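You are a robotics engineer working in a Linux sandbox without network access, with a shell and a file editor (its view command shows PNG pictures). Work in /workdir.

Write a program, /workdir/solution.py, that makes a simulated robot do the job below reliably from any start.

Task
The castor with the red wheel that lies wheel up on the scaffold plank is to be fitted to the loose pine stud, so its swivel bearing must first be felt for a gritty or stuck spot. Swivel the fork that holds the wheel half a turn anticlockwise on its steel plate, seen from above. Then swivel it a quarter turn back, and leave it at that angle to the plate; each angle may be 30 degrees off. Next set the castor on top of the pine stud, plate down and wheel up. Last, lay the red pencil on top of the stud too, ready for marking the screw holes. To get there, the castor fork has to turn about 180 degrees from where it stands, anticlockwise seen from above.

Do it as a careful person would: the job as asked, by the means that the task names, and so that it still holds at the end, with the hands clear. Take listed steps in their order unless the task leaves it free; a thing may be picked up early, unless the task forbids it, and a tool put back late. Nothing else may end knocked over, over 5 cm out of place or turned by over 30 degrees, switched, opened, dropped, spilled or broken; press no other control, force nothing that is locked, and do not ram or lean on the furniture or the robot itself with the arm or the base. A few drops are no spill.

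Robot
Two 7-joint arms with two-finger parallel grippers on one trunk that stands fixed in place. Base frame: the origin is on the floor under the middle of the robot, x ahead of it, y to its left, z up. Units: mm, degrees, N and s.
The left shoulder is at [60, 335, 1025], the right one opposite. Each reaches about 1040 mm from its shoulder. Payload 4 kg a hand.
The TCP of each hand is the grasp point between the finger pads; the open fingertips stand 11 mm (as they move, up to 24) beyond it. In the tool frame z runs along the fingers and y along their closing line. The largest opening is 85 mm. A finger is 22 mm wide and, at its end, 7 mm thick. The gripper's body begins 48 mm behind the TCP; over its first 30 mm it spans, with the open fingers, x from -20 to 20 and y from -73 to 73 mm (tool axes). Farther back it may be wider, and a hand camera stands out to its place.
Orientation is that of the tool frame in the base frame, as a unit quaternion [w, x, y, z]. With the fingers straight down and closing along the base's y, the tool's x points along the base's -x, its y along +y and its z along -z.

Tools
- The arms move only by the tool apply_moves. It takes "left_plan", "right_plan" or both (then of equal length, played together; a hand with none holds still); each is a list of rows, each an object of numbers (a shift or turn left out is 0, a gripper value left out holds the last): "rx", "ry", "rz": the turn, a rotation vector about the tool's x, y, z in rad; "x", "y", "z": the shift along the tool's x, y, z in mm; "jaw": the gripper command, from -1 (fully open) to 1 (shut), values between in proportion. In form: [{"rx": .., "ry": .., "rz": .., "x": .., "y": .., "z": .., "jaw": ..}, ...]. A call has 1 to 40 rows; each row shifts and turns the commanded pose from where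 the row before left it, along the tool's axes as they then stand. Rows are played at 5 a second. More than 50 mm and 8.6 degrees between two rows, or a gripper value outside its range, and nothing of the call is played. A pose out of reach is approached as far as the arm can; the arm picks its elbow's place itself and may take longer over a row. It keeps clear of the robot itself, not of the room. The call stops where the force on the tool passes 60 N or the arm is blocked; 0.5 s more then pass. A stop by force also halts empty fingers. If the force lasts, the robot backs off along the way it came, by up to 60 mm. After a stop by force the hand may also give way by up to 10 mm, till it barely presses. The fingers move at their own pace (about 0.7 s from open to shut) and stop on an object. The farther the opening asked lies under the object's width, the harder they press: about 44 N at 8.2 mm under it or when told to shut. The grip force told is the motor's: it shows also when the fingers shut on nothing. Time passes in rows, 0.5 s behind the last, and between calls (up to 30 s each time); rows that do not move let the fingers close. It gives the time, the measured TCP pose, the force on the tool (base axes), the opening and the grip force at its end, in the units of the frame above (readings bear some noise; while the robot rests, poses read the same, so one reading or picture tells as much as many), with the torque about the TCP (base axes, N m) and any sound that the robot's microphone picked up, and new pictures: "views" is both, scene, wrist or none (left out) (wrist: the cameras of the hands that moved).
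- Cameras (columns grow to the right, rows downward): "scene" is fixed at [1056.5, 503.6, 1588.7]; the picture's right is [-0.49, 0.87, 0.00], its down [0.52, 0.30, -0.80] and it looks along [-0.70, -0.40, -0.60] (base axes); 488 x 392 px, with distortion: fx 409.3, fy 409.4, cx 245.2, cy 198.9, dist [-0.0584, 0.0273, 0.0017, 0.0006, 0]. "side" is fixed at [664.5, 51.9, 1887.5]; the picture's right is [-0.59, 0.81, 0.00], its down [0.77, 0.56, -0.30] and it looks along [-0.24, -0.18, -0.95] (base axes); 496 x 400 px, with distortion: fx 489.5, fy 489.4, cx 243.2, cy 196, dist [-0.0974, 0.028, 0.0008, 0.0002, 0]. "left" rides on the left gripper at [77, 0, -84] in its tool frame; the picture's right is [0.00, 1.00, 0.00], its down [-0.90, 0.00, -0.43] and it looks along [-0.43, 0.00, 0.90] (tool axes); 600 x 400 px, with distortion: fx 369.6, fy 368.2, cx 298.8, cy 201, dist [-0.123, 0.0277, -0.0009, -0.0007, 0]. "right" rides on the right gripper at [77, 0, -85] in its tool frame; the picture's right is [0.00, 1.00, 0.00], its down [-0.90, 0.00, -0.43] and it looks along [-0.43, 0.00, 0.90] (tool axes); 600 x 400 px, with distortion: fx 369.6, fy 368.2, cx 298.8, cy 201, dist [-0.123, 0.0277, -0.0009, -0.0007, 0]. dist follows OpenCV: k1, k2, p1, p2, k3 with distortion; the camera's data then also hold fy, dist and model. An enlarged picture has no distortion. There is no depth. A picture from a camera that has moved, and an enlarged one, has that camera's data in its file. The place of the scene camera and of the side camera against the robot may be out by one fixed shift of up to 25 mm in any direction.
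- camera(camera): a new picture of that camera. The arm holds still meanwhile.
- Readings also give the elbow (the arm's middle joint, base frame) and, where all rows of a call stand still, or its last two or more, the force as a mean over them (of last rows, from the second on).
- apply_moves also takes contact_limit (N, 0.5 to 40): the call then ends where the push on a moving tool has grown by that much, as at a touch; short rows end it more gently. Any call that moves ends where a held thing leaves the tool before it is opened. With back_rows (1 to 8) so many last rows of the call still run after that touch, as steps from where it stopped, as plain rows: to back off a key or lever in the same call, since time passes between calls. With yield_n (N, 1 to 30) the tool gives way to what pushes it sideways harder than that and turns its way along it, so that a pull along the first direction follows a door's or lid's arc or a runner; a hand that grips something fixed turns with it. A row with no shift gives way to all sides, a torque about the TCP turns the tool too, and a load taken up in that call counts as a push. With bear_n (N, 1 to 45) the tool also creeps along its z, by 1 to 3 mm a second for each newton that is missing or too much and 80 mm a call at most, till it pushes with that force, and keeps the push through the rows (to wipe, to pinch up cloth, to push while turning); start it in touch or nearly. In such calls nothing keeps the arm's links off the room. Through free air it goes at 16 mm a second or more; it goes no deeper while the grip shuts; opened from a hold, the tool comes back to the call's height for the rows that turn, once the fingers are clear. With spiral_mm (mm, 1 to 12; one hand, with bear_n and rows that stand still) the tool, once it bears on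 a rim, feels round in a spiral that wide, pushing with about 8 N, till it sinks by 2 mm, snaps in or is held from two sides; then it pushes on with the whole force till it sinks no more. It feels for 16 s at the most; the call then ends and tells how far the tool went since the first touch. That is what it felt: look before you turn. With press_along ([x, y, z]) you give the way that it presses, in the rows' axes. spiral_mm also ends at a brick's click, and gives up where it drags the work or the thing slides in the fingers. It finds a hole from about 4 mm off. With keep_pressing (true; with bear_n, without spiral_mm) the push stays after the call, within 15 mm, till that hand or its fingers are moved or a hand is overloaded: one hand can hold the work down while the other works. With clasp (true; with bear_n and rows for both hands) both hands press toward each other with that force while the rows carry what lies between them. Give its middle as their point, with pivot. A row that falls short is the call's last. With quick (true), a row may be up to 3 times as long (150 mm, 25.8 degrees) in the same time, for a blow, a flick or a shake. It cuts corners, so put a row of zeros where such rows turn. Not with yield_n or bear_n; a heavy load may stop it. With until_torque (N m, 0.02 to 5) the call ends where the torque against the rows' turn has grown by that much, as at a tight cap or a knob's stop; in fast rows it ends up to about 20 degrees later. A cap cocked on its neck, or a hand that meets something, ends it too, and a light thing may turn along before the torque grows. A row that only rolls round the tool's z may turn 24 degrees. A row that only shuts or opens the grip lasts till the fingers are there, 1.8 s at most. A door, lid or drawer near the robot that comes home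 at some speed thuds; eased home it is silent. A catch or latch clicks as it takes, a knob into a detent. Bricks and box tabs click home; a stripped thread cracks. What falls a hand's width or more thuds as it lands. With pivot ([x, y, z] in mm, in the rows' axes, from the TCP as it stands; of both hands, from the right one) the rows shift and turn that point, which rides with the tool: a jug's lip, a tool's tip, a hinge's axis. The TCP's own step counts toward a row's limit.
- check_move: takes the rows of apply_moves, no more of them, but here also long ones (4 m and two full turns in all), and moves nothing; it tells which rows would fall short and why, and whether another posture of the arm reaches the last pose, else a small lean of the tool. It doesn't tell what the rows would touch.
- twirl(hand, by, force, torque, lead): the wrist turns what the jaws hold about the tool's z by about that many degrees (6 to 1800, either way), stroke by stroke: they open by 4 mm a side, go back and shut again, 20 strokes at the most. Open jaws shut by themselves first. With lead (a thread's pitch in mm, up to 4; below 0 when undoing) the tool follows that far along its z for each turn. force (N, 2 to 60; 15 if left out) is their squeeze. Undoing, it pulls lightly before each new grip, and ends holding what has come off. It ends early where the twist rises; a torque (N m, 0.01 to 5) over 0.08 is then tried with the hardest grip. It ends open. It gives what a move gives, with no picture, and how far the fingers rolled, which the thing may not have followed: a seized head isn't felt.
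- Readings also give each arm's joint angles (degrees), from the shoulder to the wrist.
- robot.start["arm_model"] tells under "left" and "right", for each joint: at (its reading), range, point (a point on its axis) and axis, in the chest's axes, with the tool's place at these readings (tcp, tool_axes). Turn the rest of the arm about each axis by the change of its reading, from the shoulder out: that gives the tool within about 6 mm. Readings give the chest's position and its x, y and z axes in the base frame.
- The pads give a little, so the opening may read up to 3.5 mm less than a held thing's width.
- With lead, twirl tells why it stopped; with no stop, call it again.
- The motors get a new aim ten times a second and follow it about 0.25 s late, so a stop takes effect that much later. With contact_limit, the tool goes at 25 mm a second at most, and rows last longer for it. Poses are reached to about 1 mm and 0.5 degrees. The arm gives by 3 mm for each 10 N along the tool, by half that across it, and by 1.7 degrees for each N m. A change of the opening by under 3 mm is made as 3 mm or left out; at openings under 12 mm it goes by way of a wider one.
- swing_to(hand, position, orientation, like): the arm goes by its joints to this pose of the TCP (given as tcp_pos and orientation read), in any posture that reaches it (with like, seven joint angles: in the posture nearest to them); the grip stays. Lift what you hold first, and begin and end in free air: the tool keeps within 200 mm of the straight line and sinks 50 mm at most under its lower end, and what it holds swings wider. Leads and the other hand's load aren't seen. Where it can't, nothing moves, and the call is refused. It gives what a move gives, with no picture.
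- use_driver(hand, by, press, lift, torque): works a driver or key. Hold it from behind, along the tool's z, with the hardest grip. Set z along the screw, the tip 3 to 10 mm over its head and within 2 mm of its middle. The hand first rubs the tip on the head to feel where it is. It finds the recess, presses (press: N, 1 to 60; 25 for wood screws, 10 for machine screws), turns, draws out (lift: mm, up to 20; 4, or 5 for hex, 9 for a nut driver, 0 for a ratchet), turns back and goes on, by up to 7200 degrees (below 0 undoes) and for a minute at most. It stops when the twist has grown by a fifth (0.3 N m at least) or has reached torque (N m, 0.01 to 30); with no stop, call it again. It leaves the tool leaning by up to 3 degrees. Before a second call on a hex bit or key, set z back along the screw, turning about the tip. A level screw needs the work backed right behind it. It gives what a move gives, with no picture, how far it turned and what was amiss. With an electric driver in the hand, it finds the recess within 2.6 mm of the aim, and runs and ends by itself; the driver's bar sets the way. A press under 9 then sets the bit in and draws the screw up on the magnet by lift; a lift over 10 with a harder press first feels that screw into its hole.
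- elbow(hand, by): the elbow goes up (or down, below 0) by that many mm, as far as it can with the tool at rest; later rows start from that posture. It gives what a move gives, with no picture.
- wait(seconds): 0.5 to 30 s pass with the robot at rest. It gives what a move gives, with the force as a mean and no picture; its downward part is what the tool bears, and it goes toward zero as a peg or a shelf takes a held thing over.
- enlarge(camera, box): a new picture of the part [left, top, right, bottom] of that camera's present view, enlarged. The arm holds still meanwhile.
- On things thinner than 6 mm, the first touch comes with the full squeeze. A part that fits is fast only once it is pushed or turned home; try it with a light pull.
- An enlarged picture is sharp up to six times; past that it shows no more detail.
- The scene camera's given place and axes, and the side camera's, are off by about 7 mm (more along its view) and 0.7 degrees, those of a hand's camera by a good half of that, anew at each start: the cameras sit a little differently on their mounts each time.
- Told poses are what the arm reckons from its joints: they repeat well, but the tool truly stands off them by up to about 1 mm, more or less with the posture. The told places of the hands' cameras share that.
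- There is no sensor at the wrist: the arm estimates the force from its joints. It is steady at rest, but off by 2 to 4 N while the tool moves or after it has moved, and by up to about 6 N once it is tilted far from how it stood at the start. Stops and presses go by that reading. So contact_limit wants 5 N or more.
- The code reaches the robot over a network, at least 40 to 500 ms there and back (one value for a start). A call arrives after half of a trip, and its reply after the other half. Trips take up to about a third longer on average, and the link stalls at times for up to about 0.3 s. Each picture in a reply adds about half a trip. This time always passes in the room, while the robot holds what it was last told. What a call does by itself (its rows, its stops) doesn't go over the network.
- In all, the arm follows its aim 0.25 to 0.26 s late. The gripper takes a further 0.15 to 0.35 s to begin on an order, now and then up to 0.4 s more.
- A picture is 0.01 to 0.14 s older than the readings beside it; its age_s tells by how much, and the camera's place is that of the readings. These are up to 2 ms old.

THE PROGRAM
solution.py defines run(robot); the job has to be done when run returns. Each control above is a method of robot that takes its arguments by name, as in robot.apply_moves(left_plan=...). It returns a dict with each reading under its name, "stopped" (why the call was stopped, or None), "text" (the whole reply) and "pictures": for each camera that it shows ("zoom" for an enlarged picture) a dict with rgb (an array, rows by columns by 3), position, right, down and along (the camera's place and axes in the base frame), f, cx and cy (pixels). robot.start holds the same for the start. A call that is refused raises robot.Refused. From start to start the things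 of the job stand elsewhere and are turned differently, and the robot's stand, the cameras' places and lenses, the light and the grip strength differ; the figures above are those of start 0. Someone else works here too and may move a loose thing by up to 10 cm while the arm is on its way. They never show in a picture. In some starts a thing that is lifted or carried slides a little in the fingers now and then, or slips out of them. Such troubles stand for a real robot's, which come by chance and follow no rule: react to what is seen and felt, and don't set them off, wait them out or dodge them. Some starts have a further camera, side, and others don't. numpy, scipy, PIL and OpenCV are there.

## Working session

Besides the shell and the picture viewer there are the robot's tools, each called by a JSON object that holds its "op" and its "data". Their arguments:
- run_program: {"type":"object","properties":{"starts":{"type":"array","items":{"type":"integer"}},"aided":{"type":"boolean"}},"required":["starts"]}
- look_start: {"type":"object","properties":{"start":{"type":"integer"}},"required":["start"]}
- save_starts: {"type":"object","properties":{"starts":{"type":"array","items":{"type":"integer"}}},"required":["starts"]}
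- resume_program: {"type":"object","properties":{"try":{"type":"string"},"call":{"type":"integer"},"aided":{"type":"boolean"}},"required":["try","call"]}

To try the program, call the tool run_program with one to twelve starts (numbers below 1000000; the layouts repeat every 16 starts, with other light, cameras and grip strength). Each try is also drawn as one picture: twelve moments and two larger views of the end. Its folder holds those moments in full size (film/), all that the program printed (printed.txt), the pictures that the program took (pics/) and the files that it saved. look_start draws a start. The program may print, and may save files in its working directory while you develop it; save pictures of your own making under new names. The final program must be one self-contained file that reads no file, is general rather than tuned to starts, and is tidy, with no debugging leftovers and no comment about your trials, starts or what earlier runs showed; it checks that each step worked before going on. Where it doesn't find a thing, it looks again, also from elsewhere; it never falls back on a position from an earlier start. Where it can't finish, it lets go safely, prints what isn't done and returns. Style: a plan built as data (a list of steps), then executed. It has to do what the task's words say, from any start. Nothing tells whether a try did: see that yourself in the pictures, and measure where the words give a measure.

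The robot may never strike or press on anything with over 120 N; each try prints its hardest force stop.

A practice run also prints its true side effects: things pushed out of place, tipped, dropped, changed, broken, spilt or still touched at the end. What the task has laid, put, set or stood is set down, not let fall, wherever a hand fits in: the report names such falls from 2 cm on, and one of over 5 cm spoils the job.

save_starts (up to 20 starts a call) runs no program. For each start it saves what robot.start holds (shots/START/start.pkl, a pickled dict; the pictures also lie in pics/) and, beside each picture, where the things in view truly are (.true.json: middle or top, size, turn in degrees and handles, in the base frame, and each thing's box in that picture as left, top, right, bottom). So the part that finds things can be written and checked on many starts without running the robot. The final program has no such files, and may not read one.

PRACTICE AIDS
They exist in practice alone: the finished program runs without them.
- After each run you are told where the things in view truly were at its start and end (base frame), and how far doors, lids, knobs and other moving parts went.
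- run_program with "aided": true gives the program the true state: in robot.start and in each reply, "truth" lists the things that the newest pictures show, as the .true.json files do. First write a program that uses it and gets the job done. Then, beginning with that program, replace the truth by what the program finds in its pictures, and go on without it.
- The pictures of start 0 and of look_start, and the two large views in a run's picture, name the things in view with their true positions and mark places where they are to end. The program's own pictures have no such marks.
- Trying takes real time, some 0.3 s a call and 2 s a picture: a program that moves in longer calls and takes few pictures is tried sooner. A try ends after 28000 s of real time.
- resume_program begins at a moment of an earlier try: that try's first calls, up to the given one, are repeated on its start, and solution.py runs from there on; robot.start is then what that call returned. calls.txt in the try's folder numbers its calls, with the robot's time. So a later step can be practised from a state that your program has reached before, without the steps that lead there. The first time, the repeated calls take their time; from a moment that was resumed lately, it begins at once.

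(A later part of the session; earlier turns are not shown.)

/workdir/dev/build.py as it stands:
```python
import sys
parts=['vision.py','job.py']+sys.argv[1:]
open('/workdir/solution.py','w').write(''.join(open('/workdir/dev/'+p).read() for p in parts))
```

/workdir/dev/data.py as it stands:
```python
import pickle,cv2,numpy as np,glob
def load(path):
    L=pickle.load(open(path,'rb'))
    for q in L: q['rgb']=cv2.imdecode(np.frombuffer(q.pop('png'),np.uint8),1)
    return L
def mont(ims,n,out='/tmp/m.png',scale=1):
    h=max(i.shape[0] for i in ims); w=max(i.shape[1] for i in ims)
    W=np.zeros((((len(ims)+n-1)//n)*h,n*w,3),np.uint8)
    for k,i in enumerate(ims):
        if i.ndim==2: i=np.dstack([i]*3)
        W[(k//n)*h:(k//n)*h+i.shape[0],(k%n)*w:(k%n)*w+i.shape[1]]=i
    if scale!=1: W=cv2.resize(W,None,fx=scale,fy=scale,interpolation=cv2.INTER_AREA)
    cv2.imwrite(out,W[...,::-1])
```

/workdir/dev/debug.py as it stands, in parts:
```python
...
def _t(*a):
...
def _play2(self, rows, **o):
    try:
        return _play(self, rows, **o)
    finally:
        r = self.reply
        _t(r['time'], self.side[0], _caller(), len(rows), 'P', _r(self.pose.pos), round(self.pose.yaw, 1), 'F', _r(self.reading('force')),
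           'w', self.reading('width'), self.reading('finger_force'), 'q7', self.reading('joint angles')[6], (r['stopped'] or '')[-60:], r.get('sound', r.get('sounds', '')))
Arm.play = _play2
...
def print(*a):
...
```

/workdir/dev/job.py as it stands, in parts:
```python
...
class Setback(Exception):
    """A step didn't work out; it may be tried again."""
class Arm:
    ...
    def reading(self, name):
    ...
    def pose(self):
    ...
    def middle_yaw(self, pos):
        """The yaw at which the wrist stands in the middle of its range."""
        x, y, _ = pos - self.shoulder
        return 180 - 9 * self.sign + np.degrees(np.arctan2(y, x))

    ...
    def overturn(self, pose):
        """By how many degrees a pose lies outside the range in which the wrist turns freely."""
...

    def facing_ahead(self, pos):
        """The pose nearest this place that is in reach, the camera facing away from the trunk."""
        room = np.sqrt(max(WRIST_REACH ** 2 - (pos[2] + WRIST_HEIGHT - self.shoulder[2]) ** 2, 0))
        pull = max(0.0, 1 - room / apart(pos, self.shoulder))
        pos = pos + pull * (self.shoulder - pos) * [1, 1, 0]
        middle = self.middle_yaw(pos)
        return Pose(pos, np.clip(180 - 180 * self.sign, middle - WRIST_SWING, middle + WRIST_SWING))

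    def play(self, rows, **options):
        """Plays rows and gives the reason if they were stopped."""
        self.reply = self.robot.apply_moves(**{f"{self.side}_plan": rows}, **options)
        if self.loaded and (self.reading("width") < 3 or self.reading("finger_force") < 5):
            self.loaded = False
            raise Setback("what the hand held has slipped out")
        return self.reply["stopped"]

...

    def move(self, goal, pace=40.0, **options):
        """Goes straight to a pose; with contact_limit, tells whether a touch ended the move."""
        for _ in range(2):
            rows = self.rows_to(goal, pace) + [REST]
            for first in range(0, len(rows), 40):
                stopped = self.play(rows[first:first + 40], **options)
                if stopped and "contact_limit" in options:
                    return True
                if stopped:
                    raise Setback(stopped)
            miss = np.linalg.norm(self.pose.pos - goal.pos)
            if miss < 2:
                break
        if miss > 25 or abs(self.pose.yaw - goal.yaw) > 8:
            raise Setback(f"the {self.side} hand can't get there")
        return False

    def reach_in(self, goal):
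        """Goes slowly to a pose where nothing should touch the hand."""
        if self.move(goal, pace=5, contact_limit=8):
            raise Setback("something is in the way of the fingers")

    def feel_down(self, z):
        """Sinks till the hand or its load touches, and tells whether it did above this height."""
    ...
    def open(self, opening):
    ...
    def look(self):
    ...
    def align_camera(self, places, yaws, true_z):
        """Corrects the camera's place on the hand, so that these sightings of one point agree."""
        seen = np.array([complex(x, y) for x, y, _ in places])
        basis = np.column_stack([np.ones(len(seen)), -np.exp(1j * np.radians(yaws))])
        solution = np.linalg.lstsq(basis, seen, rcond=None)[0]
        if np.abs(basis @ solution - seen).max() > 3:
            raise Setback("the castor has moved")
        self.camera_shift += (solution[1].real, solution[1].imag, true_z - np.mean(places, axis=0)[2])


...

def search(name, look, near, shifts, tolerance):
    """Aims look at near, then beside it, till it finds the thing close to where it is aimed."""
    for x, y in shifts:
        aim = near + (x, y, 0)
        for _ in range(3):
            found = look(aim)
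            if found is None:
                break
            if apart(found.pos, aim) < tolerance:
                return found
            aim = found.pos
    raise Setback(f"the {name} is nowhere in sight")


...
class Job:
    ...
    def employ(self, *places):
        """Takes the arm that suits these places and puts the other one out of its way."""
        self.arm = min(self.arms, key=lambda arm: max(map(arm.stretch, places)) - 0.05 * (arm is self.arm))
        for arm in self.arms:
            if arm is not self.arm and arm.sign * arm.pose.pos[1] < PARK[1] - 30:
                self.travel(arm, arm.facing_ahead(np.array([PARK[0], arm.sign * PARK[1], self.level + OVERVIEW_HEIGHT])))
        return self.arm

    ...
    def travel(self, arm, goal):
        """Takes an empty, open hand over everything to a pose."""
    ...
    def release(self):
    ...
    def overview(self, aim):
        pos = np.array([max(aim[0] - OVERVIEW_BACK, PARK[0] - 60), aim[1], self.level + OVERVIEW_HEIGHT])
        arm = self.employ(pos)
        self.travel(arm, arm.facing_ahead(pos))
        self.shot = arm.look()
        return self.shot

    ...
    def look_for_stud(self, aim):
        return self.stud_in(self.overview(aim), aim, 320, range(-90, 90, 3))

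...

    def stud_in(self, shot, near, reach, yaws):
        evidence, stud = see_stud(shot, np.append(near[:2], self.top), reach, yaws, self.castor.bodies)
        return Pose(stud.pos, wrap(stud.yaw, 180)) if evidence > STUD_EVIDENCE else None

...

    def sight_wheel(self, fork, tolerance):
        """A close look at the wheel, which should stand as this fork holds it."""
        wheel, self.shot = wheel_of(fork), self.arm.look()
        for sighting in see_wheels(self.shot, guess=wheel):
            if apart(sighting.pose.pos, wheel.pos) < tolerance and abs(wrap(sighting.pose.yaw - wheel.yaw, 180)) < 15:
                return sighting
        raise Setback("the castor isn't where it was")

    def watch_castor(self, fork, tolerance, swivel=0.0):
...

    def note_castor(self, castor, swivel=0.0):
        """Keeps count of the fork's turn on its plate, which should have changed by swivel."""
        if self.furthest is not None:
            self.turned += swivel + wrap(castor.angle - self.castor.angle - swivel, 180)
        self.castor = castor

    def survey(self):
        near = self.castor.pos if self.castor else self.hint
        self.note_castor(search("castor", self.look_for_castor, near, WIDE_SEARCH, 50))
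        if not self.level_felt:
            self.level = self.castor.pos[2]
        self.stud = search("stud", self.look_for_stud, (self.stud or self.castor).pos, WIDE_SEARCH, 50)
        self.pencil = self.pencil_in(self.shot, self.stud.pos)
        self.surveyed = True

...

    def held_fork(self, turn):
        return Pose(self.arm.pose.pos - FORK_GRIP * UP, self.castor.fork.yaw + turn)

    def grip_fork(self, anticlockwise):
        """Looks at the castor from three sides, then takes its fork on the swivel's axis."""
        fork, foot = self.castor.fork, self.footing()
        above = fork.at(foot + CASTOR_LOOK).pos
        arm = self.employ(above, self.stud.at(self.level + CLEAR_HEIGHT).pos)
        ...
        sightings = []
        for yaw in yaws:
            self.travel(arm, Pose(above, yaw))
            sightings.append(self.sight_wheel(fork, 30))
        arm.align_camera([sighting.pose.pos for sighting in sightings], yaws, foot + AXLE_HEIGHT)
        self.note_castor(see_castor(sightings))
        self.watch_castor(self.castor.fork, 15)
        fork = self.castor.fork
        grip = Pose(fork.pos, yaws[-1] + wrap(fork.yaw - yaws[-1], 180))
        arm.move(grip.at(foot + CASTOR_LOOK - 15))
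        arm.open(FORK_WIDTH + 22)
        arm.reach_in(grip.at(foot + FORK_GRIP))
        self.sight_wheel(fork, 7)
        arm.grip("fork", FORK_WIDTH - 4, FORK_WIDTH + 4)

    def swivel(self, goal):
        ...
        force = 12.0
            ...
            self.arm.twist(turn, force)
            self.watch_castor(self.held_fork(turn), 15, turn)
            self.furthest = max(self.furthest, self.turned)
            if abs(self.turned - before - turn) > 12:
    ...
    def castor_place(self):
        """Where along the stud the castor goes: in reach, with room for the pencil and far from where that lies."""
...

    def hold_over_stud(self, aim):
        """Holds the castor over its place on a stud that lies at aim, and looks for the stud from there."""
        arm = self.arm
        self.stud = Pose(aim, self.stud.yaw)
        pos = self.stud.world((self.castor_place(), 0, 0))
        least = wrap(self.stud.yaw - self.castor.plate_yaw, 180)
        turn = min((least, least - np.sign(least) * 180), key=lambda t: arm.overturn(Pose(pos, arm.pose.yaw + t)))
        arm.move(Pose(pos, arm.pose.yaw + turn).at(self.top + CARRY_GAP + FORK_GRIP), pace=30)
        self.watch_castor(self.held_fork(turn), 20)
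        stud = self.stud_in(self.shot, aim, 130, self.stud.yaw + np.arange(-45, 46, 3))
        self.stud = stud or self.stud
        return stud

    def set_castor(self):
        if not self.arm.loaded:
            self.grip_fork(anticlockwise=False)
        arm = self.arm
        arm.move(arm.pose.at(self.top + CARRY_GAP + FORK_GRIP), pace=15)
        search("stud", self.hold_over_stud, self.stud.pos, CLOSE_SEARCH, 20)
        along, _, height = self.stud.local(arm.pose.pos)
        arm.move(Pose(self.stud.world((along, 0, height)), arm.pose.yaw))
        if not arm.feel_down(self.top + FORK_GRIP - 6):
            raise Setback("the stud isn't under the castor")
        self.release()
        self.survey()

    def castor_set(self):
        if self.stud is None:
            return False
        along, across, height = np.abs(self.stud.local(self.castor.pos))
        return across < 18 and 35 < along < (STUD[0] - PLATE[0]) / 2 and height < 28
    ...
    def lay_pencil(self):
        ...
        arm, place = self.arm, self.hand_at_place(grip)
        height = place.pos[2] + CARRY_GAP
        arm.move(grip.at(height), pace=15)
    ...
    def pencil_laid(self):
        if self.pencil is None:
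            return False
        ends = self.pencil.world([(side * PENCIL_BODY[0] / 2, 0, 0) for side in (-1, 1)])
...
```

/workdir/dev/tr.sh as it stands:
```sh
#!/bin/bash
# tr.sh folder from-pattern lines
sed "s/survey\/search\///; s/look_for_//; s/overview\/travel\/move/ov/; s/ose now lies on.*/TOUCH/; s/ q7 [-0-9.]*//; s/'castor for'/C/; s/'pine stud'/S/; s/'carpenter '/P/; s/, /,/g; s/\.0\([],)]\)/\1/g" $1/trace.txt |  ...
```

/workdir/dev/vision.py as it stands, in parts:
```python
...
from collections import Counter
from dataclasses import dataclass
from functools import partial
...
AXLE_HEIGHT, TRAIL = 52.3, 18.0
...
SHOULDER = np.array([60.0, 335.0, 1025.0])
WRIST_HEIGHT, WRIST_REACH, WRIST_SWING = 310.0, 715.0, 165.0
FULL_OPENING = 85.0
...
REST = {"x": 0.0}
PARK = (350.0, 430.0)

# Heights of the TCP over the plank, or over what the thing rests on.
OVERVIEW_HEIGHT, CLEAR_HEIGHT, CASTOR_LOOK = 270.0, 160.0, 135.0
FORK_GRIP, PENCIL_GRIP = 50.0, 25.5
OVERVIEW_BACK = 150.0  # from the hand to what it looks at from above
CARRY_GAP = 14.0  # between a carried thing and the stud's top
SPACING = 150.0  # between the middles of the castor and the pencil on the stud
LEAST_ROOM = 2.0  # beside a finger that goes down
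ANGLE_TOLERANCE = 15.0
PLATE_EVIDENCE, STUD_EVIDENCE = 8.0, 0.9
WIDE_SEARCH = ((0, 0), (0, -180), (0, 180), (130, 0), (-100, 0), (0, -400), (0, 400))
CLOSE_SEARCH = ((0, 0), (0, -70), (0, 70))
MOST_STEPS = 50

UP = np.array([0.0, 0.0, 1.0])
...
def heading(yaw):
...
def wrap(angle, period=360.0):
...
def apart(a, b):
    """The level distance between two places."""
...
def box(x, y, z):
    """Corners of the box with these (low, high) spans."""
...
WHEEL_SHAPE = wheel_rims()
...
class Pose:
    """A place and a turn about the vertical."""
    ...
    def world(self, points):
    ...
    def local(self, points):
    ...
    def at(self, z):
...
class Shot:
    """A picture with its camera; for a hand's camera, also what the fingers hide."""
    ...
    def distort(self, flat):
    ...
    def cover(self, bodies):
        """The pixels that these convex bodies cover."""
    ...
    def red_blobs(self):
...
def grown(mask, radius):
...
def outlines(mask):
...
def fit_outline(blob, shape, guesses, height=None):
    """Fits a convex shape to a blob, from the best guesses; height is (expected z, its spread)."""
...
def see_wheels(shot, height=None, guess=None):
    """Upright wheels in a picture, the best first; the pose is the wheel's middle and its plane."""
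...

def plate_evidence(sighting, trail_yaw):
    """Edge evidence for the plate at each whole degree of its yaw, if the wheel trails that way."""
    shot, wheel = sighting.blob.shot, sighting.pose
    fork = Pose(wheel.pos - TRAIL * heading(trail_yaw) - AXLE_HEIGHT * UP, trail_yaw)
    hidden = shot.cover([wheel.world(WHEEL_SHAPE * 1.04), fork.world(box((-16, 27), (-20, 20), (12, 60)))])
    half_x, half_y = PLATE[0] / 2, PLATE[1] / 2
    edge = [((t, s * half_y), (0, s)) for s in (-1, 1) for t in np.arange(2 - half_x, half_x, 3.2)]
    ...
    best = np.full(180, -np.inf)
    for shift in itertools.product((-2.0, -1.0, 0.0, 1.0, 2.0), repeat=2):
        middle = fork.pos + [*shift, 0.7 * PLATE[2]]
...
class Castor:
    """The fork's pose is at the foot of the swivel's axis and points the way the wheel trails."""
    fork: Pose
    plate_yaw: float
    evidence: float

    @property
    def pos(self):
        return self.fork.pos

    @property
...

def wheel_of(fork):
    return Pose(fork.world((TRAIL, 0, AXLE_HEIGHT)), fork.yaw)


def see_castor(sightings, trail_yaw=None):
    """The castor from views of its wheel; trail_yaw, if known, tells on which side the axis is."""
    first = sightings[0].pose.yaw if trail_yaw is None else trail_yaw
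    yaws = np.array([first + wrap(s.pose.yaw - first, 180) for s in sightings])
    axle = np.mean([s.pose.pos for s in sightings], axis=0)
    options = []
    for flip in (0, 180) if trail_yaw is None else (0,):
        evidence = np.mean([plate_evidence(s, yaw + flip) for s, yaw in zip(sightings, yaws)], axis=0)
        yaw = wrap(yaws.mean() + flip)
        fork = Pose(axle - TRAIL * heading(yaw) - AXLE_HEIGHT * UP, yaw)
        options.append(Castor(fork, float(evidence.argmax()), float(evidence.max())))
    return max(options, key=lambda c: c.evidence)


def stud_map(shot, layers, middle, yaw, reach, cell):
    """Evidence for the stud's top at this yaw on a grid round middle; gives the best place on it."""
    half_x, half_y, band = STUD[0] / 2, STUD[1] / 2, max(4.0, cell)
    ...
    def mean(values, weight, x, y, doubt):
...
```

```bash
cd /workdir; dev/tr.sh runs/009_start21 "lay_pencil/grip_pencil" 75 150 | grep -v "pic \|ov \|note_c\|see_stud" | head -24;  dev/tr.sh runs/009_start21 "lay_pencil/grip_pencil" 400 150 | grep -B5 "can't get" | head -7
cat > dev/show.py <<'E'
import sys,pickle,cv2,numpy as np
sys.path.insert(0,'/workdir/dev')
from data import mont
def load2(run):
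    out=[]
    with open(f'/workdir/runs/{run}/log.pkl','rb') as f:
        while True:
            try: q=pickle.load(f)
            except EOFError: return out
            q['rgb']=cv2.imdecode(np.frombuffer(q.pop('png'),np.uint8),1); out.append(q)
if __name__=='__main__':
    ims=[]
    for a in sys.argv[1:]:
        run,idx=a.split(':'); L=load2(run)
        for i in idx.split(','):
            im=L[int(i)]['rgb'].copy(); cv2.putText(im,run[-8:]+' '+i,(8,22),0,.7,(0,255,0),2); ims.append(im)
    mont(ims,3 if len(ims)>4 else 2,scale=.66 if len(ims)>4 else .8)
E
grep -n "pic " runs/009_start27/trace.txt | sed -n 4,9p | cut -c1-120; grep -B3 '!!' runs/009_start31/trace.txt | cut -c1-200 | grep -v /open;  grep -B2 '!! Try' runs/009_start27/trace.txt | cut -c1-200
```

```text
135.8 r lay_pencil/grip_pencil/travel/move 6 P [544.4,-225.7,1036.2] 363.2 F [1.2,0.7,0.1] w 85.3 0.1  
136.7 r lay_pencil/grip_pencil/travel/move 2 P [551.2,-225.6,1030.9] 363.3 F [1.1,-1.1,-0.4] w 85.3 0.1  
      pencil_in ([567.3,-228.4,863.7],4.9)
      choose_pencil_grip (34,([567.3,-228.4,885.7],364.9),44)
137.9 r lay_pencil/grip_pencil/move 2 P [559.4,-224.9,1026] 363.2 F [1.2,-1.3,0.2] w 85.3 0.1  
138.8 r lay_pencil/grip_pencil/move 2 P [561,-224.6,1024.5] 363.2 F [1.4,-0.7,0] w 85.3 0.1  
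144.3 r lay_pencil/grip_pencil/reach_in/move 23 P [564.5,-224.3,960.7] 363.6 F [0.9,0.6,0.4] w 44.8 0.1  
146.5 r lay_pencil/grip_pencil/reach_in/move 11 P [565.4,-224.5,933.4] 363.6 F [0.1,-1.1,0.3] w 44.8 0.0  
      pencil_in ([568.7,-227.7,863.7],4.8)
149.1 r lay_pencil/grip_pencil/reach_in/move 11 P [566.5,-225.3,900.1] 363.6 F [2.6,-0.7,0.2] w 44.8 0.1  
150.2 r lay_pencil/grip_pencil/reach_in/move 4 P [566.8,-225,895] 363.6 F [3.2,-1.3,-1.5] w 44.8 0.1  
      pencil_in ([570.1,-227.4,863.7],4.8)
152.6 r lay_pencil/grip_pencil/grip 1 P [567.1,-225.1,895.3] 363.6 F [1.8,-1.4,-1.5] w 0.0 31.4  
!! Trying to lay the pencil on the stud: the fingers didn't close on the pencil
155.9 r let_go/release/rise/move 6 P [566.8,-223.5,1020.6] 363.1 F [2,-0.1,-1.9] w 21.9 0.1  
      pencil_in ([567.5,-229.9,863.7],4.8)
      pencil_in ([567.7,-228.9,863.7],4.8)
      choose_pencil_grip (34,([567.7,-228.9,885.7],364.8),44)
169.3 r lay_pencil/grip_pencil/travel/move 6 P [535.8,-227.7,1042.3] 363.2 F [1.9,-0.4,0.6] w 85.3 0.0  
170.2 r lay_pencil/grip_pencil/travel/move 2 P [552.5,-225.5,1031.2] 363.3 F [2.3,1.8,-1.9] w 85.3 0.1  
      pencil_in ([567.4,-228.1,863.7],4.9)
      choose_pencil_grip (34,([567.4,-228.1,885.7],364.9),44)
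171.8 r lay_pencil/grip_pencil/move 2 P [559.1,-224.8,1025.9] 363.2 F [2,-0.1,-1.2] w 85.3 0.1  
172.7 r lay_pencil/grip_pencil/move 2 P [560.8,-224.8,1024.5] 363.2 F [1.6,0,-1.2] w 85.3 0.1  
   pic 44 lay_pencil/search/pencil/overview {C: ([465,-79,910],92.4),S: ([530,-80,879],-178),P: ([558,-229,864],-175)}
      pencil_in ([567.7,-228.7,863.7],4.9)
      choose_pencil_grip (34,([567.7,-228.7,885.7],364.9),44)
232.8 r lay_pencil/grip_pencil/travel/move 6 P [537.7,-226.9,1041.4] 363.3 F [2,-1.3,0.2] w 85.3 0.1  
233.7 r lay_pencil/grip_pencil/travel/move 2 P [547,-225.6,1034.2] 363.3 F [2.6,-1.8,-1] w 85.3 0.1  
!! Trying to lay the pencil on the stud: the right hand can't get there
--
22:   pic 3 swivel/grip_fork/sight_wheel {'castor for': ([520.0, 80.0, 871.0], -0.0), 'pine stud': ([530.0, -80.0, 879.0
24:   pic 4 swivel/grip_fork/sight_wheel {'castor for': ([520.0, 80.0, 871.0], -0.0), 'pine stud': ([530.0, -80.0, 879.0
26:   pic 5 swivel/grip_fork/sight_wheel {'castor for': ([520.0, 80.0, 871.0], -0.0), 'pine stud': ([530.0, -80.0, 879.0
29:   pic 6 swivel/grip_fork/watch_castor/sight_wheel {'castor for': ([520.0, 80.0, 871.0], -0.0), 'pine stud': ([530.0,
34:   pic 7 swivel/grip_fork/sight_wheel {'castor for': ([520.0, 80.0, 871.0], -0.0), 'pine stud': ([530.0, -80.0, 879.0
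37:   pic 8 swivel/watch_castor/sight_wheel {'castor for': ([521.0, 79.0, 871.0], 57.9), 'pine stud': ([530.0, -80.0, 87
42.6 r swivel/grip_fork/reach_in/move 15 P [519.9, 80.9, 909.7] 180.3 F [0.4, -1.0, 0.3] w 60.3 0.1 q7 -51.1  
   pic 7 swivel/grip_fork/sight_wheel {'castor for': ([520.0, 80.0, 871.0], -0.0), 'pine stud': ([530.0, -80.0, 879.0], -178.0), 'carpenter ': ([448.0, -207.0, 864.0], -148.0)}
!! Trying to swivel the fork half a turn anticlockwise: the castor isn't where it was
--
81.2 r swivel/grip_fork/reach_in/move 15 P [519.3, 80.8, 910.3] 180.1 F [0.0, -1.0, 0.1] w 60.3 0.0 q7 -53.1  
   pic 14 swivel/grip_fork/sight_wheel {'castor for': ([520.0, 80.0, 871.0], -0.0), 'pine stud': ([530.0, -80.0, 879.0], -178.0), 'carpenter ': ([448.0, -207.0, 864.0], -148.0)}
!! Trying to swivel the fork half a turn anticlockwise: the castor isn't where it was
--
   pic 35 lay_pencil/survey/search/look_for_stud/overview {'castor for': ([586.0, -74.0, 910.0], 89.5), 'pine stud': ([530.0, -80.0, 879.0], -178.0), 'carpenter ': ([427.0, -83.0, 901.0], -178.0)}
      see_stud 1.93 ([526.1, -78.8, 898.5], 2.2)
      pencil_in ([436.6, -81.3, 902.0], 2.4)
!! Done.
50.9 r swivel/twist/bear 11 P [520.4, 80.7, 909.6] 300.2 F [-3.5, 0.0, 13.9] w 38.1 39.0 q7 62.2  
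   pic 9 swivel/watch_castor/sight_wheel {'castor for': ([521.0, 80.0, 871.0], 119.3), 'pine stud': ([530.0, -80.0, 879.0], -178.0), 'carpenter ': ([580.0, -199.0, 864.0], 3.0)}
!! Trying to swivel the fork half a turn anticlockwise: the castor isn't where it was
```

```bash
cd /workdir; grep "^[0-9.]* r" runs/009_start21/trace.txt | awk '$1>80 && $1<160' | sed 's/survey\/search\///; s/F \[.*q7/q7/; s/ose now.*//' | awk '{$3=substr($3,length($3)-14); print}' | cut -c1-90 | awk 'NR%2==0'; python3 dev/show.py 009_start31:7,14 009_start27:9 009_start24:13 009_start21:13 009_start24:16
```

```text
84.5 r iew/travel/move 3 P [376.5, -80.4, 1130.4] 360.1 q7 160.4
96.7 r ork/travel/move 13 P [465.7, -59.4, 1034.1] 185.4 q7 7.8
103.0 r /grip_fork/move 2 P [464.8, -59.2, 1017.9] 275.7 q7 89.0
108.0 r k/reach_in/move 15 P [465.1, -58.2, 947.8] 275.3 q7 91.7
112.8 r ivel/twist/bear 9 P [466.2, -58.5, 948.2] 233.9 q7 56.0
115.6 r set_castor/move 2 P [467.0, -58.8, 962.3] 233.7 q7 55.0
119.2 r set_castor/move 2 P [464.6, -77.6, 962.3] 272.3 q7 91.3
122.9 r or/release/open 1 P [464.9, -77.8, 948.2] 272.3 q7 92.1
125.9 r iew/travel/open 1 P [464.5, -77.6, 1020.3] 272.3 q7 88.8
130.8 r iew/travel/move 3 P [381.8, -75.6, 1129.8] 360.3 q7 158.7
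135.8 r cil/travel/move 6 P [544.4, -225.7, 1036.2] 363.2 q7 175.5
137.9 r rip_pencil/move 2 P [559.4, -224.9, 1026.0] 363.2 q7 175.4
140.8 r rip_pencil/open 1 P [561.0, -224.6, 1024.5] 363.6 q7 175.8
146.5 r l/reach_in/move 11 P [565.4, -224.5, 933.4] 363.6 q7 176.0
150.2 r l/reach_in/move 4 P [566.8, -225.0, 895.0] 363.6 q7 175.6
153.9 r go/release/open 1 P [567.1, -225.1, 895.3] 363.6 q7 175.4
157.8 r iew/travel/open 1 P [566.8, -223.5, 1020.4] 363.1 q7 176.2
```

View /tmp/m.png

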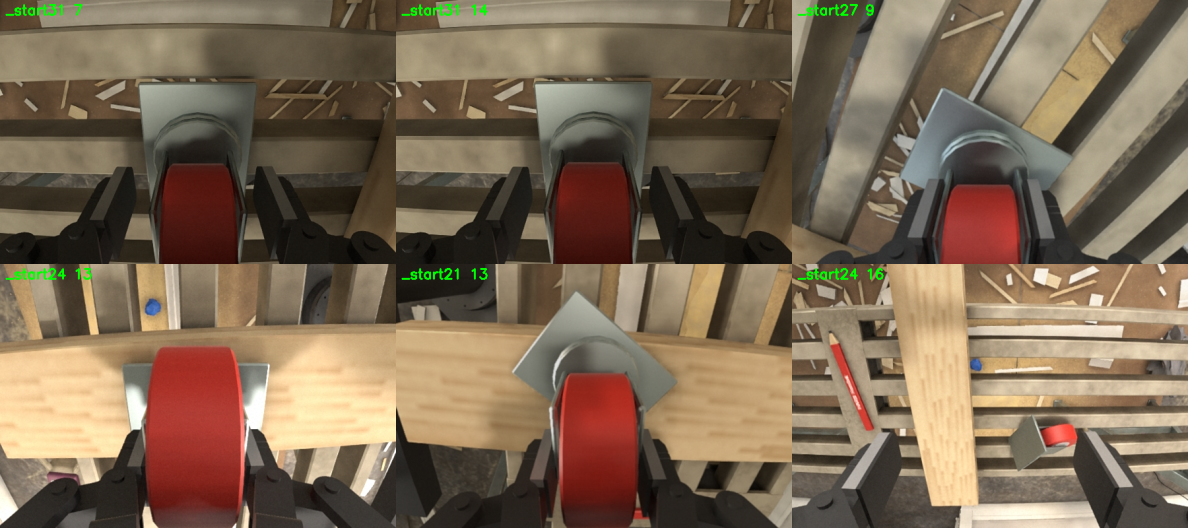

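```bash
cd /workdir; for d in runs/00[89]_*; do echo -n "${d:9} "; grep -h "set_castor/feel_down\|lay_pencil/feel_down" $d/trace.txt | sed 's/.*P \[[^,]*, [^,]*, \([0-9.]*\)\].*/\1/' | tr '\n' ' '; grep -h -A2 "hold_over_stud/watch" $d/trace.txt | grep see_stud | awk '{printf "ev %s ",$2}'; echo; done; dev/tr.sh runs/009_start28 "set_castor/move" 12 150
cat > dev/t2.py <<'E'
from show import *
import sys; sys.path.insert(0,'/workdir')
import importlib.util
from vision import *
import vision
def shot2(q):
    o=q['orientation']; R=Rotation.from_quat(o[1:]+o[:1]).as_matrix()
    return Shot({**q,'position':np.array(q['position'])+R@np.diag([-1,1,-1])@q['shift']},(np.array(q['tcp_pos']),R,q['width']))
if __name__=='__main__':
  for run,i in [('009_start31',7),('009_start31',14),('009_start27',9)]:
    q=load2(run)[i]; s=shot2(q); T=q['truth']
    g=Pose(np.array(T['castor wheel']['centre']),T['swivel castor']['yaw']+T['castor fork']['now'])
    for b in s.red_blobs():
        for h in (None,(g.pos[2],3)):
            f=fit_outline(b,WHEEL_SHAPE,[g],h); print(run,i,len(b.rim),(f.pose.pos-g.pos).round(1),round(wrap(f.pose.yaw-g.yaw,180),1),round(f.misfit,2),round(f.overlap,2))
    print([((w.pose.pos-g.pos).round(1),round(wrap(w.pose.yaw-g.yaw,180))) for w in see_wheels(s,guess=g)])
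E
cd dev; python3 t2.py
```

```text
start0 947.6 922.9 ev 1.39 
start2 949.0 923.2 ev 1.21 
start17 948.3 923.9 ev 1.33 
start19 947.2 922.4 ev 1.3 
start21 948.2 ev 1.43 
start23 947.1 923.1 ev 1.45 
start24 ev 0.85 ev 0.53 ev 0.35 
start26 948.0 925.6 ev 1.23 
start27 948.8 923.8 ev 1.19 
start28 949.4 924.9 ev 1.4 
start29 947.3 922.9 ev 1.55 
start31 948.6 923.8 ev 1.41 
start4 947.2 922.8 ev 1.29 
start6 948.7 923.6 ev 1.5 
62.5 r set_castor/move 5 P [521.5,79.1,953.8] 271.9 F [1.8,-0.2,-3.5] w 38.0 21.9  
63.6 r set_castor/move 2 P [521.7,80.4,962.3] 271.9 F [-0.5,-0.5,-3.6] w 38.0 22.1  
65.2 r set_castor/search/hold_over_stud/move 7 P [574.9,-38.6,962.4] 273.6 F [-0.3,-0.1,-1.3] w 0.0 15.9 ng left the tool; the commanded pose is now t
!! Trying to set the castor on the stud: what the hand held has slipped out
68.2 r let_go/release/rise/move 4 P [574.6,-38.8,1020.4] 273.5 F [0.2,-0.5,0.5] w 22.0 0.1  
73.3 r castor/overview/employ/travel/move 13 P [350.9,-430.3,1132.2] 336.1 F [-1.5,0.2,0] w 85.2 0.1  
74.4 r castor/overview/employ/travel/move 2 P [351.1,-430.1,1129.5] 335.7 F [-0.8,0.8,1.1] w 85.2 0.1  
77.3 l castor/ov 10 P [372.7,75.6,1130] 0.1 F [-0.4,0.8,0.7] w 85.2 0.1  
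   pic 13 castor/overview {C: ([549,47,871],101.3),S: ([530,-80,879],-178),P: ([497,-220,864],180)}
      note_castor (([556.9,44.8,854.5],-73.9),5,'ev',31,'turned',99.9)
80.5 l stud/overview/employ/travel/move 10 P [350.9,430.9,1130.2] 24.1 F [-1,0.6,-0.5] w 85.2 0.0  
83.3 r stud/ov 10 P [381.3,-77.3,1130] 360.3 F [0.2,0.2,0.4] w 85.2 0.1  
009_start31 7 281 [ 4.8  0.2 10.5] 1.2 1.06 0.91
009_start31 7 281 [ 4.7  0.2 10.4] 1.2 1.07 0.91
[]
009_start31 14 247 [ 2.2 -0.6  6.4] 1.4 1.04 0.93
009_start31 14 247 [ 2.1 -0.6  6.2] 1.3 1.04 0.93
[]
009_start27 9 88 [ 0.9 -0.4  2.1] -0.7 0.17 1.0
009_start27 9 88 [ 1.3 -1.1  1. ] -0.7 0.17 1.0
[(array([ 0.9, -0.4,  2.1]), -1)]
```

```bash
cd /workdir/dev; cat > t3.py <<'E'
from t2 import *
ims=[]
for run,i in [('009_start31',7),('009_start27',9)]:
    q=load2(run)[i]; s=shot2(q); T=q['truth']
    g=Pose(np.array(T['castor wheel']['centre']),T['swivel castor']['yaw']+T['castor fork']['now'])
    im=(q['rgb']*1.5).clip(0,255).astype(np.uint8); im[~s.clear]//=2
    for b in s.red_blobs():
        f=fit_outline(b,WHEEL_SHAPE,[g],None)
        cv2.drawContours(im,outlines(s.cover([f.pose.world(WHEEL_SHAPE)])),-1,(0,255,255),1)
        for p in s.distort(b.rim).round().astype(int): im[p[1],p[0]]=(0,255,0)
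    ims.append(cv2.resize(im[200:,150:450],None,fx=2,fy=2,interpolation=cv2.INTER_NEAREST))
    for d in [(1,1,0),(0,2,1),(-2,0,-2),(2,-2,2)]:
        print([((w.pose.pos-g.pos).round(1),round(wrap(w.pose.yaw-g.yaw,180))) for w in see_wheels(s,guess=Pose(g.pos+d,g.yaw+2))])
mont(ims,2)
E
python3 t3.py
```

```text
[]
[]
[]
[]
[(array([ 0.9, -0.4,  2.1]), -1)]
[(array([-19.7,  45.8,  61.5]), 83)]
[(array([-19.7,  45.8,  61.5]), 83)]
[(array([ 0.9, -0.4,  2.1]), -1)]
```

View /tmp/m.png

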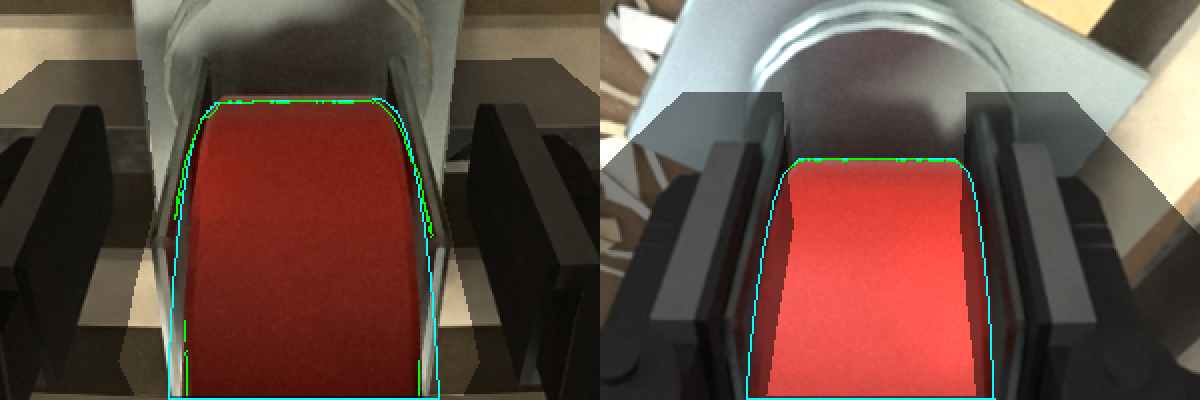

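```bash
cd /workdir/dev; python3 - <<'E'
def rep(s,a,b):
    assert s.count(a)==1,(s.count(a),a)
    return s.replace(a,b)
s=open('vision.py').read()
s=rep(s,'''def plate_evidence(sighting, trail_yaw):
    """Edge evidence for the plate at each whole degree of its yaw, if the wheel trails that way."""
    shot, wheel = sighting.blob.shot, sighting.pose
    fork = Pose(wheel.pos - TRAIL * heading(trail_yaw) - AXLE_HEIGHT * UP, trail_yaw)
    hidden = shot.cover([wheel.world(WHEEL_SHAPE * 1.04), fork.world(box((-16, 27), (-20, 20), (12, 60)))])
''','''def wheel_of(fork):
    """A fork's pose is at the foot of the swivel's axis and points the way the wheel trails."""
    return Pose(fork.world((TRAIL, 0, AXLE_HEIGHT)), fork.yaw)


def fork_of(axle, yaw):
    return Pose(axle - TRAIL * heading(yaw) - AXLE_HEIGHT * UP, yaw)


def wheel_shows(shot, fork):
    """Whether the picture is red where, and only where, this fork holds its wheel."""
    model = shot.cover([wheel_of(fork).world(WHEEL_SHAPE)]) & shot.clear
    red = (shot.redness > 0.3) & grown(model, 40) & shot.clear
    return (model & red).sum() > 0.65 * (model | red).sum()


def plate_evidence(shot, fork):
    """Edge evidence for the plate under this fork, at each whole degree of the plate's yaw."""
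    hidden = shot.cover([wheel_of(fork).world(WHEEL_SHAPE * 1.04), fork.world(box((-16, 27), (-20, 20), (12, 60)))])
''')
s=rep(s,"itertools.product((-2.0, -1.0, 0.0, 1.0, 2.0), repeat=2)","itertools.product(np.linspace(-3.6, 3.6, 7), repeat=2)")
s=rep(s,'''    """The fork's pose is at the foot of the swivel's axis and points the way the wheel trails."""
    fork: Pose
    plate_yaw: float
    evidence: float
''','''    fork: Pose
    plate_yaw: float
    evidence: float

    @classmethod
    def best(cls, fork, evidence):
        return cls(fork, float(evidence.argmax()), float(evidence.max()))
''')
s=rep(s,'''def wheel_of(fork):
    return Pose(fork.world((TRAIL, 0, AXLE_HEIGHT)), fork.yaw)


''','')
a=s.index('def see_castor'); b=s.index('def stud_map')
s=s[:a]+'''def see_castor(sightings):
    """The castor from views of its wheel; where the plate shows tells on which side the axis is."""
    first = sightings[0].pose.yaw
    yaws = np.array([first + wrap(s.pose.yaw - first, 180) for s in sightings])
    axle = np.mean([s.pose.pos for s in sightings], axis=0)
    options = []
    for flip in (0, 180):
        evidence = [plate_evidence(s.blob.shot, fork_of(s.pose.pos, yaw + flip)) for s, yaw in zip(sightings, yaws)]
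        options.append(Castor.best(fork_of(axle, yaws.mean() + flip), np.mean(evidence, axis=0)))
    return max(options, key=lambda castor: castor.evidence)


'''+s[b:]
s=rep(s,"310.0, 715.0, 165.0","310.0, 715.0, 150.0")
s=rep(s,'''CARRY_GAP = 14.0  # between a carried thing and the stud's top
''','''CASTOR_GAP, PENCIL_GAP = 22.0, 13.0  # between a carried thing and the stud's top
''')
s=rep(s,"PLATE_EVIDENCE, STUD_EVIDENCE = 8.0, 0.9","PLATE_EVIDENCE = 8.0\nSTUD_EVIDENCE, HALF_HIDDEN_STUD_EVIDENCE = 0.9, 0.65")
s=rep(s,"WIDE_SEARCH = (","SEARCH_SHIFTS = (")
s=rep(s,"CLOSE_SEARCH = ((0, 0), (0, -70), (0, 70))\n","")
open('vision.py','w').write(s)

s=open('job.py').read()
s=rep(s,"return 180 - 9 * self.sign + np.degrees","return 180 + np.degrees")
a=s.index('    def facing_ahead'); b=s.index('    def play(')
s=s[:a]+'''    def facing_ahead(self, pos, back=0.0):
        """A pose in reach, so far back from a place, with the camera facing away from the trunk."""
        middle = self.middle_yaw(pos)
        yaw = np.clip(180 - 180 * self.sign, middle - WRIST_SWING, middle + WRIST_SWING)
        pos = pos - back * heading(yaw)
        room = np.sqrt(max(WRIST_REACH ** 2 - (pos[2] + WRIST_HEIGHT - self.shoulder[2]) ** 2, 0))
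        pull = max(0.0, 1 - room / apart(pos, self.shoulder))
        return Pose(pos + pull * (self.shoulder - pos) * [1, 1, 0], yaw)

'''+s[b:]
s=rep(s,"def move(self, goal, pace=40.0, **options):","def move(self, goal, pace=40.0, within=25.0, **options):")
s=rep(s,"if miss > 25 or","if miss > within or")
s=rep(s,"self.move(goal, pace=5, contact_limit=8)","self.move(goal, pace=5, within=3.5, contact_limit=8)")
s=rep(s,'''def search(name, look, near, shifts, tolerance):
    """Aims look at near, then beside it, till it finds the thing close to where it is aimed."""
    for x, y in shifts:
        aim = near + (x, y, 0)
        for _ in range(3):
            found = look(aim)
            if found is None:
                break
            if apart(found.pos, aim) < tolerance:
                return found
            aim = found.pos
    raise Setback(f"the {name} is nowhere in sight")
''','''def home_in(look, aim, tolerance):
    """Aims look at what it finds till that lies where it is aimed; gives None if it loses the thing."""
    for _ in range(3):
        found = look(aim)
        if found is None or apart(found.pos, aim) < tolerance:
            return found
        aim = found.pos
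    return None


def search(name, look, near):
    """Looks for a thing where it should be, then from elsewhere."""
    for x, y in SEARCH_SHIFTS:
        found = home_in(look, near + (x, y, 0), 50)
        if found:
            return found
    raise Setback(f"the {name} is nowhere in sight")
''')
s=s.replace(", WIDE_SEARCH, 50)",")")
s=rep(s,'''        """Takes the arm that suits these places and puts the other one out of its way."""
        self.arm = min(self.arms, key=lambda arm: max(map(arm.stretch, places)) - 0.05 * (arm is self.arm))
''','''        """Changes arms if these places need it, and puts the idle one out of the way."""
        if max(map(self.arm.stretch, places)) > 0.95:
            self.arm = min(self.arms, key=lambda arm: max(map(arm.stretch, places)))
''')
s=rep(s,'''        pos = np.array([max(aim[0] - OVERVIEW_BACK, PARK[0] - 60), aim[1], self.level + OVERVIEW_HEIGHT])
        arm = self.employ(pos)
        self.travel(arm, arm.facing_ahead(pos))
''','''        pos = np.array([max(aim[0], NEAREST_AIM), aim[1], self.level + OVERVIEW_HEIGHT])
        arm = self.employ(pos - OVERVIEW_BACK * heading(0))
        self.travel(arm, arm.facing_ahead(pos, OVERVIEW_BACK))
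''')
s=rep(s,"return self.stud_in(self.overview(aim), aim, 320, range(-90, 90, 3))","return self.stud_in(self.overview(aim), aim, 320, range(-90, 90, 3), STUD_EVIDENCE)")
s=rep(s,"def stud_in(self, shot, near, reach, yaws):","def stud_in(self, shot, near, reach, yaws, least):")
s=rep(s,"if evidence > STUD_EVIDENCE else None","if evidence > least else None")
a=s.index('    def sight_wheel'); b=s.index('    def note_castor')
s=s[:a]+'''    def sight_wheel(self):
        """A close look at the wheel, which should stand about where it was."""
        wheel = self.castor.wheel
        for sighting in see_wheels(self.arm.look(), guess=wheel):
            if apart(sighting.pose.pos, wheel.pos) < 30 and abs(wrap(sighting.pose.yaw - wheel.yaw, 180)) < 15:
                return sighting
        raise Setback("the castor isn't where it was")

'''+s[b:]
a=s.index('    def held_fork'); b=s.index('    def grip_fork')
s=s[:a]+'''    def held_fork(self, turn):
        """The pose of the fork in the fingers, once the hand has turned by so much."""
        hand = self.arm.pose
        return Pose(hand.pos - FORK_GRIP * UP, hand.yaw + 180 * round((self.castor.fork.yaw + turn - hand.yaw) / 180))

'''+s[b:]
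s=rep(s,'''            sightings.append(self.sight_wheel(fork, 30))
        arm.align_camera([sighting.pose.pos for sighting in sightings], yaws, foot + AXLE_HEIGHT)
        self.note_castor(see_castor(sightings))
        self.watch_castor(self.castor.fork, 15)
        fork = self.castor.fork
''','''            sightings.append(self.sight_wheel())
        axle = arm.align_camera([sighting.pose.pos for sighting in sightings], yaws, foot + AXLE_HEIGHT)
        castor = see_castor(sightings)
        fork = fork_of(axle, castor.fork.yaw)
        self.note_castor(replace(castor, fork=fork))
''')
s=rep(s,'''        self.sight_wheel(fork, 7)
''','''        if not wheel_shows(arm.look(), fork):
            raise Setback("the castor isn't between the fingers")
''')
s=rep(s,'''        """Corrects the camera's place on the hand, so that these sightings of one point agree."""''','''        """Corrects the camera's place on the hand so that these sightings of one point agree; gives the point."""''')
s=rep(s,'''        solution = np.linalg.lstsq(basis, seen, rcond=None)[0]
        if np.abs(basis @ solution - seen).max() > 3:
            raise Setback("the castor has moved")
        self.camera_shift += (solution[1].real, solution[1].imag, true_z - np.mean(places, axis=0)[2])
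''','''        point, shift = np.linalg.lstsq(basis, seen, rcond=None)[0]
        rise = true_z - np.mean(places, axis=0)[2]
        if np.abs(basis @ (point, shift) - seen).max() > 3 or abs(rise) > 25:
            raise Setback("the views of the castor don't agree")
        self.camera_shift += (shift.real, shift.imag, rise)
        return np.array([point.real, point.imag, true_z])
''')
s=rep(s,'''            self.watch_castor(self.held_fork(turn), 15, turn)
''','''            fork = self.held_fork(turn)
            castor = Castor.best(fork, plate_evidence(self.arm.look(), fork))
            if castor.evidence < PLATE_EVIDENCE:
                raise Setback("the plate doesn't show under the fork")
            self.note_castor(castor, turn)
''')
a=s.index('    def hold_over_stud'); b=s.index('    def castor_set')
s=s[:a]+'''    def hold_over_stud(self, aim):
        """Holds the castor over its place on a stud that lies at aim, and looks for the stud from there."""
        arm, hand = self.arm, self.arm.pose
        self.stud = Pose(aim, self.stud.yaw)
        pos = self.stud.world((self.castor_place(), 0, CASTOR_GAP + FORK_GRIP))
        least = wrap(self.stud.yaw - self.castor.plate_yaw, 180)
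        turn = min((least, least - np.sign(least) * 180), key=lambda t: arm.overturn(Pose(pos, hand.yaw + t)))
        arm.move(Pose(pos, hand.yaw + turn), pace=30)
        self.castor = replace(self.castor, fork=self.held_fork(turn), plate_yaw=self.castor.plate_yaw + turn)
        stud = self.stud_in(arm.look(), aim, 130, self.stud.yaw + np.arange(-45, 46, 3), HALF_HIDDEN_STUD_EVIDENCE)
        self.stud = stud or self.stud
        return stud

    def set_castor(self):
        if not self.arm.loaded:
            self.grip_fork(anticlockwise=False)
        arm = self.arm
        lifted = arm.pose.at(self.top + CASTOR_GAP + FORK_GRIP)
        arm.move(lifted, pace=15, near=12)
        if not home_in(self.hold_over_stud, self.stud.pos, 20):
            arm.move(lifted, pace=30)
            raise Setback("the stud doesn't show under the castor")
        along, _, height = self.stud.local(arm.pose.pos)
        arm.move(Pose(self.stud.world((along, 0, height)), arm.pose.yaw))
        if not arm.feel_down(self.top + FORK_GRIP - 6):
            raise Setback("the stud isn't under the castor")
        self.release()
        self.survey()

'''+s[b:]
s=rep(s,", pace=15, near=12)",", pace=15)")
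s=rep(s,'''        if self.stud is None:
            return False''','''        if not self.surveyed:
            return False''')
s=rep(s,'''        if self.pencil is None:
            return False''','''        if not self.surveyed or self.pencil is None:
            return False''')
s=rep(s,"place.pos[2] + CARRY_GAP","place.pos[2] + PENCIL_GAP")
open('job.py','w').write(s)
s=open('vision.py').read()
s=rep(s,"import dataclass","import dataclass, replace")
s=rep(s,"PARK = (350.0, 430.0)\n","PARK = (350.0, 430.0)\nNEAREST_AIM = 440.0\n")
open('vision.py','w').write(s)
s=open('debug.py').read()
s=rep(s,"'q7', self.reading('joint angles')[6]","'q', [round(x) for x in self.reading('joint angles')]")
s+='''_ws = wheel_shows
def wheel_shows(shot, fork):
    model = shot.cover([wheel_of(fork).world(WHEEL_SHAPE)]) & shot.clear
    red = (shot.redness > 0.3) & grown(model, 40) & shot.clear
    _t('      wheel_shows', round((model & red).sum() / (model | red).sum(), 2)); return _ws(shot, fork)
'''
open('debug.py','w').write(s)
E
sed -i 's/s\/ q7 \[-0-9.\]\*\/\//s\/ q \\[[^]]*\\]\/\//' tr.sh; python3 build.py debug.py
cat > t4.py <<'E'
from t2 import *
import glob
ev=[];er=[];io=[]
for d in sorted(glob.glob('/workdir/runs/00[89]_*')):
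    for q in load2(d.split('/')[-1]):
        T=q['truth']
        if 'castor fork' not in T or q['tcp_pos'][2]>915 or 'swivel' not in q['tag']: continue
        s=shot2(q); o=q['orientation']; R=Rotation.from_quat(o[1:]+o[:1]).as_matrix(); hy=np.degrees(np.arctan2(-R[1,0],-R[0,0]))
        ty=T['swivel castor']['yaw']+T['castor fork']['now']
        fork=Pose(np.array(q['tcp_pos'])-50*UP,hy+180*round((ty-hy)/180))
        if q['width']>50:
            def iou(fork):
                model = s.cover([wheel_of(fork).world(WHEEL_SHAPE)]) & s.clear
                red = (s.redness > 0.3) & grown(model, 40) & s.clear
                return round((model & red).sum() / (model | red).sum(), 2)
            io.append([iou(Pose(fork.world(m),fork.yaw)) for m in [(0,0,0),(20,0,0),(-20,0,0),(0,8,0)]])
        else:
            c=Castor.best(fork,plate_evidence(s,fork)); ev.append(round(c.evidence)); er.append(round(wrap(c.plate_yaw-T['swivel castor']['yaw'],180)))
print(sorted(ev)[:10],np.median(ev),len(ev)); print(np.unique(er,return_counts=True)); io=np.array(io); print(io.min(0),io.max(0))
E
python3 t4.py
```

```text
[14, 15, 18, 19, 20, 21, 21, 22, 22, 22] 35.0 70
(array([-2, -1,  0,  1,  2]), array([ 4, 13, 34, 15,  4]))
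[0.88 0.53 0.57 0.52] [0.97 0.64 0.75 0.65]
```

```bash
cd /workdir/dev; sed -i 's/> 0.65 \* (model | red)/> 0.77 * (model | red)/' vision.py; python3 build.py debug.py
```

```text
(no output)
```

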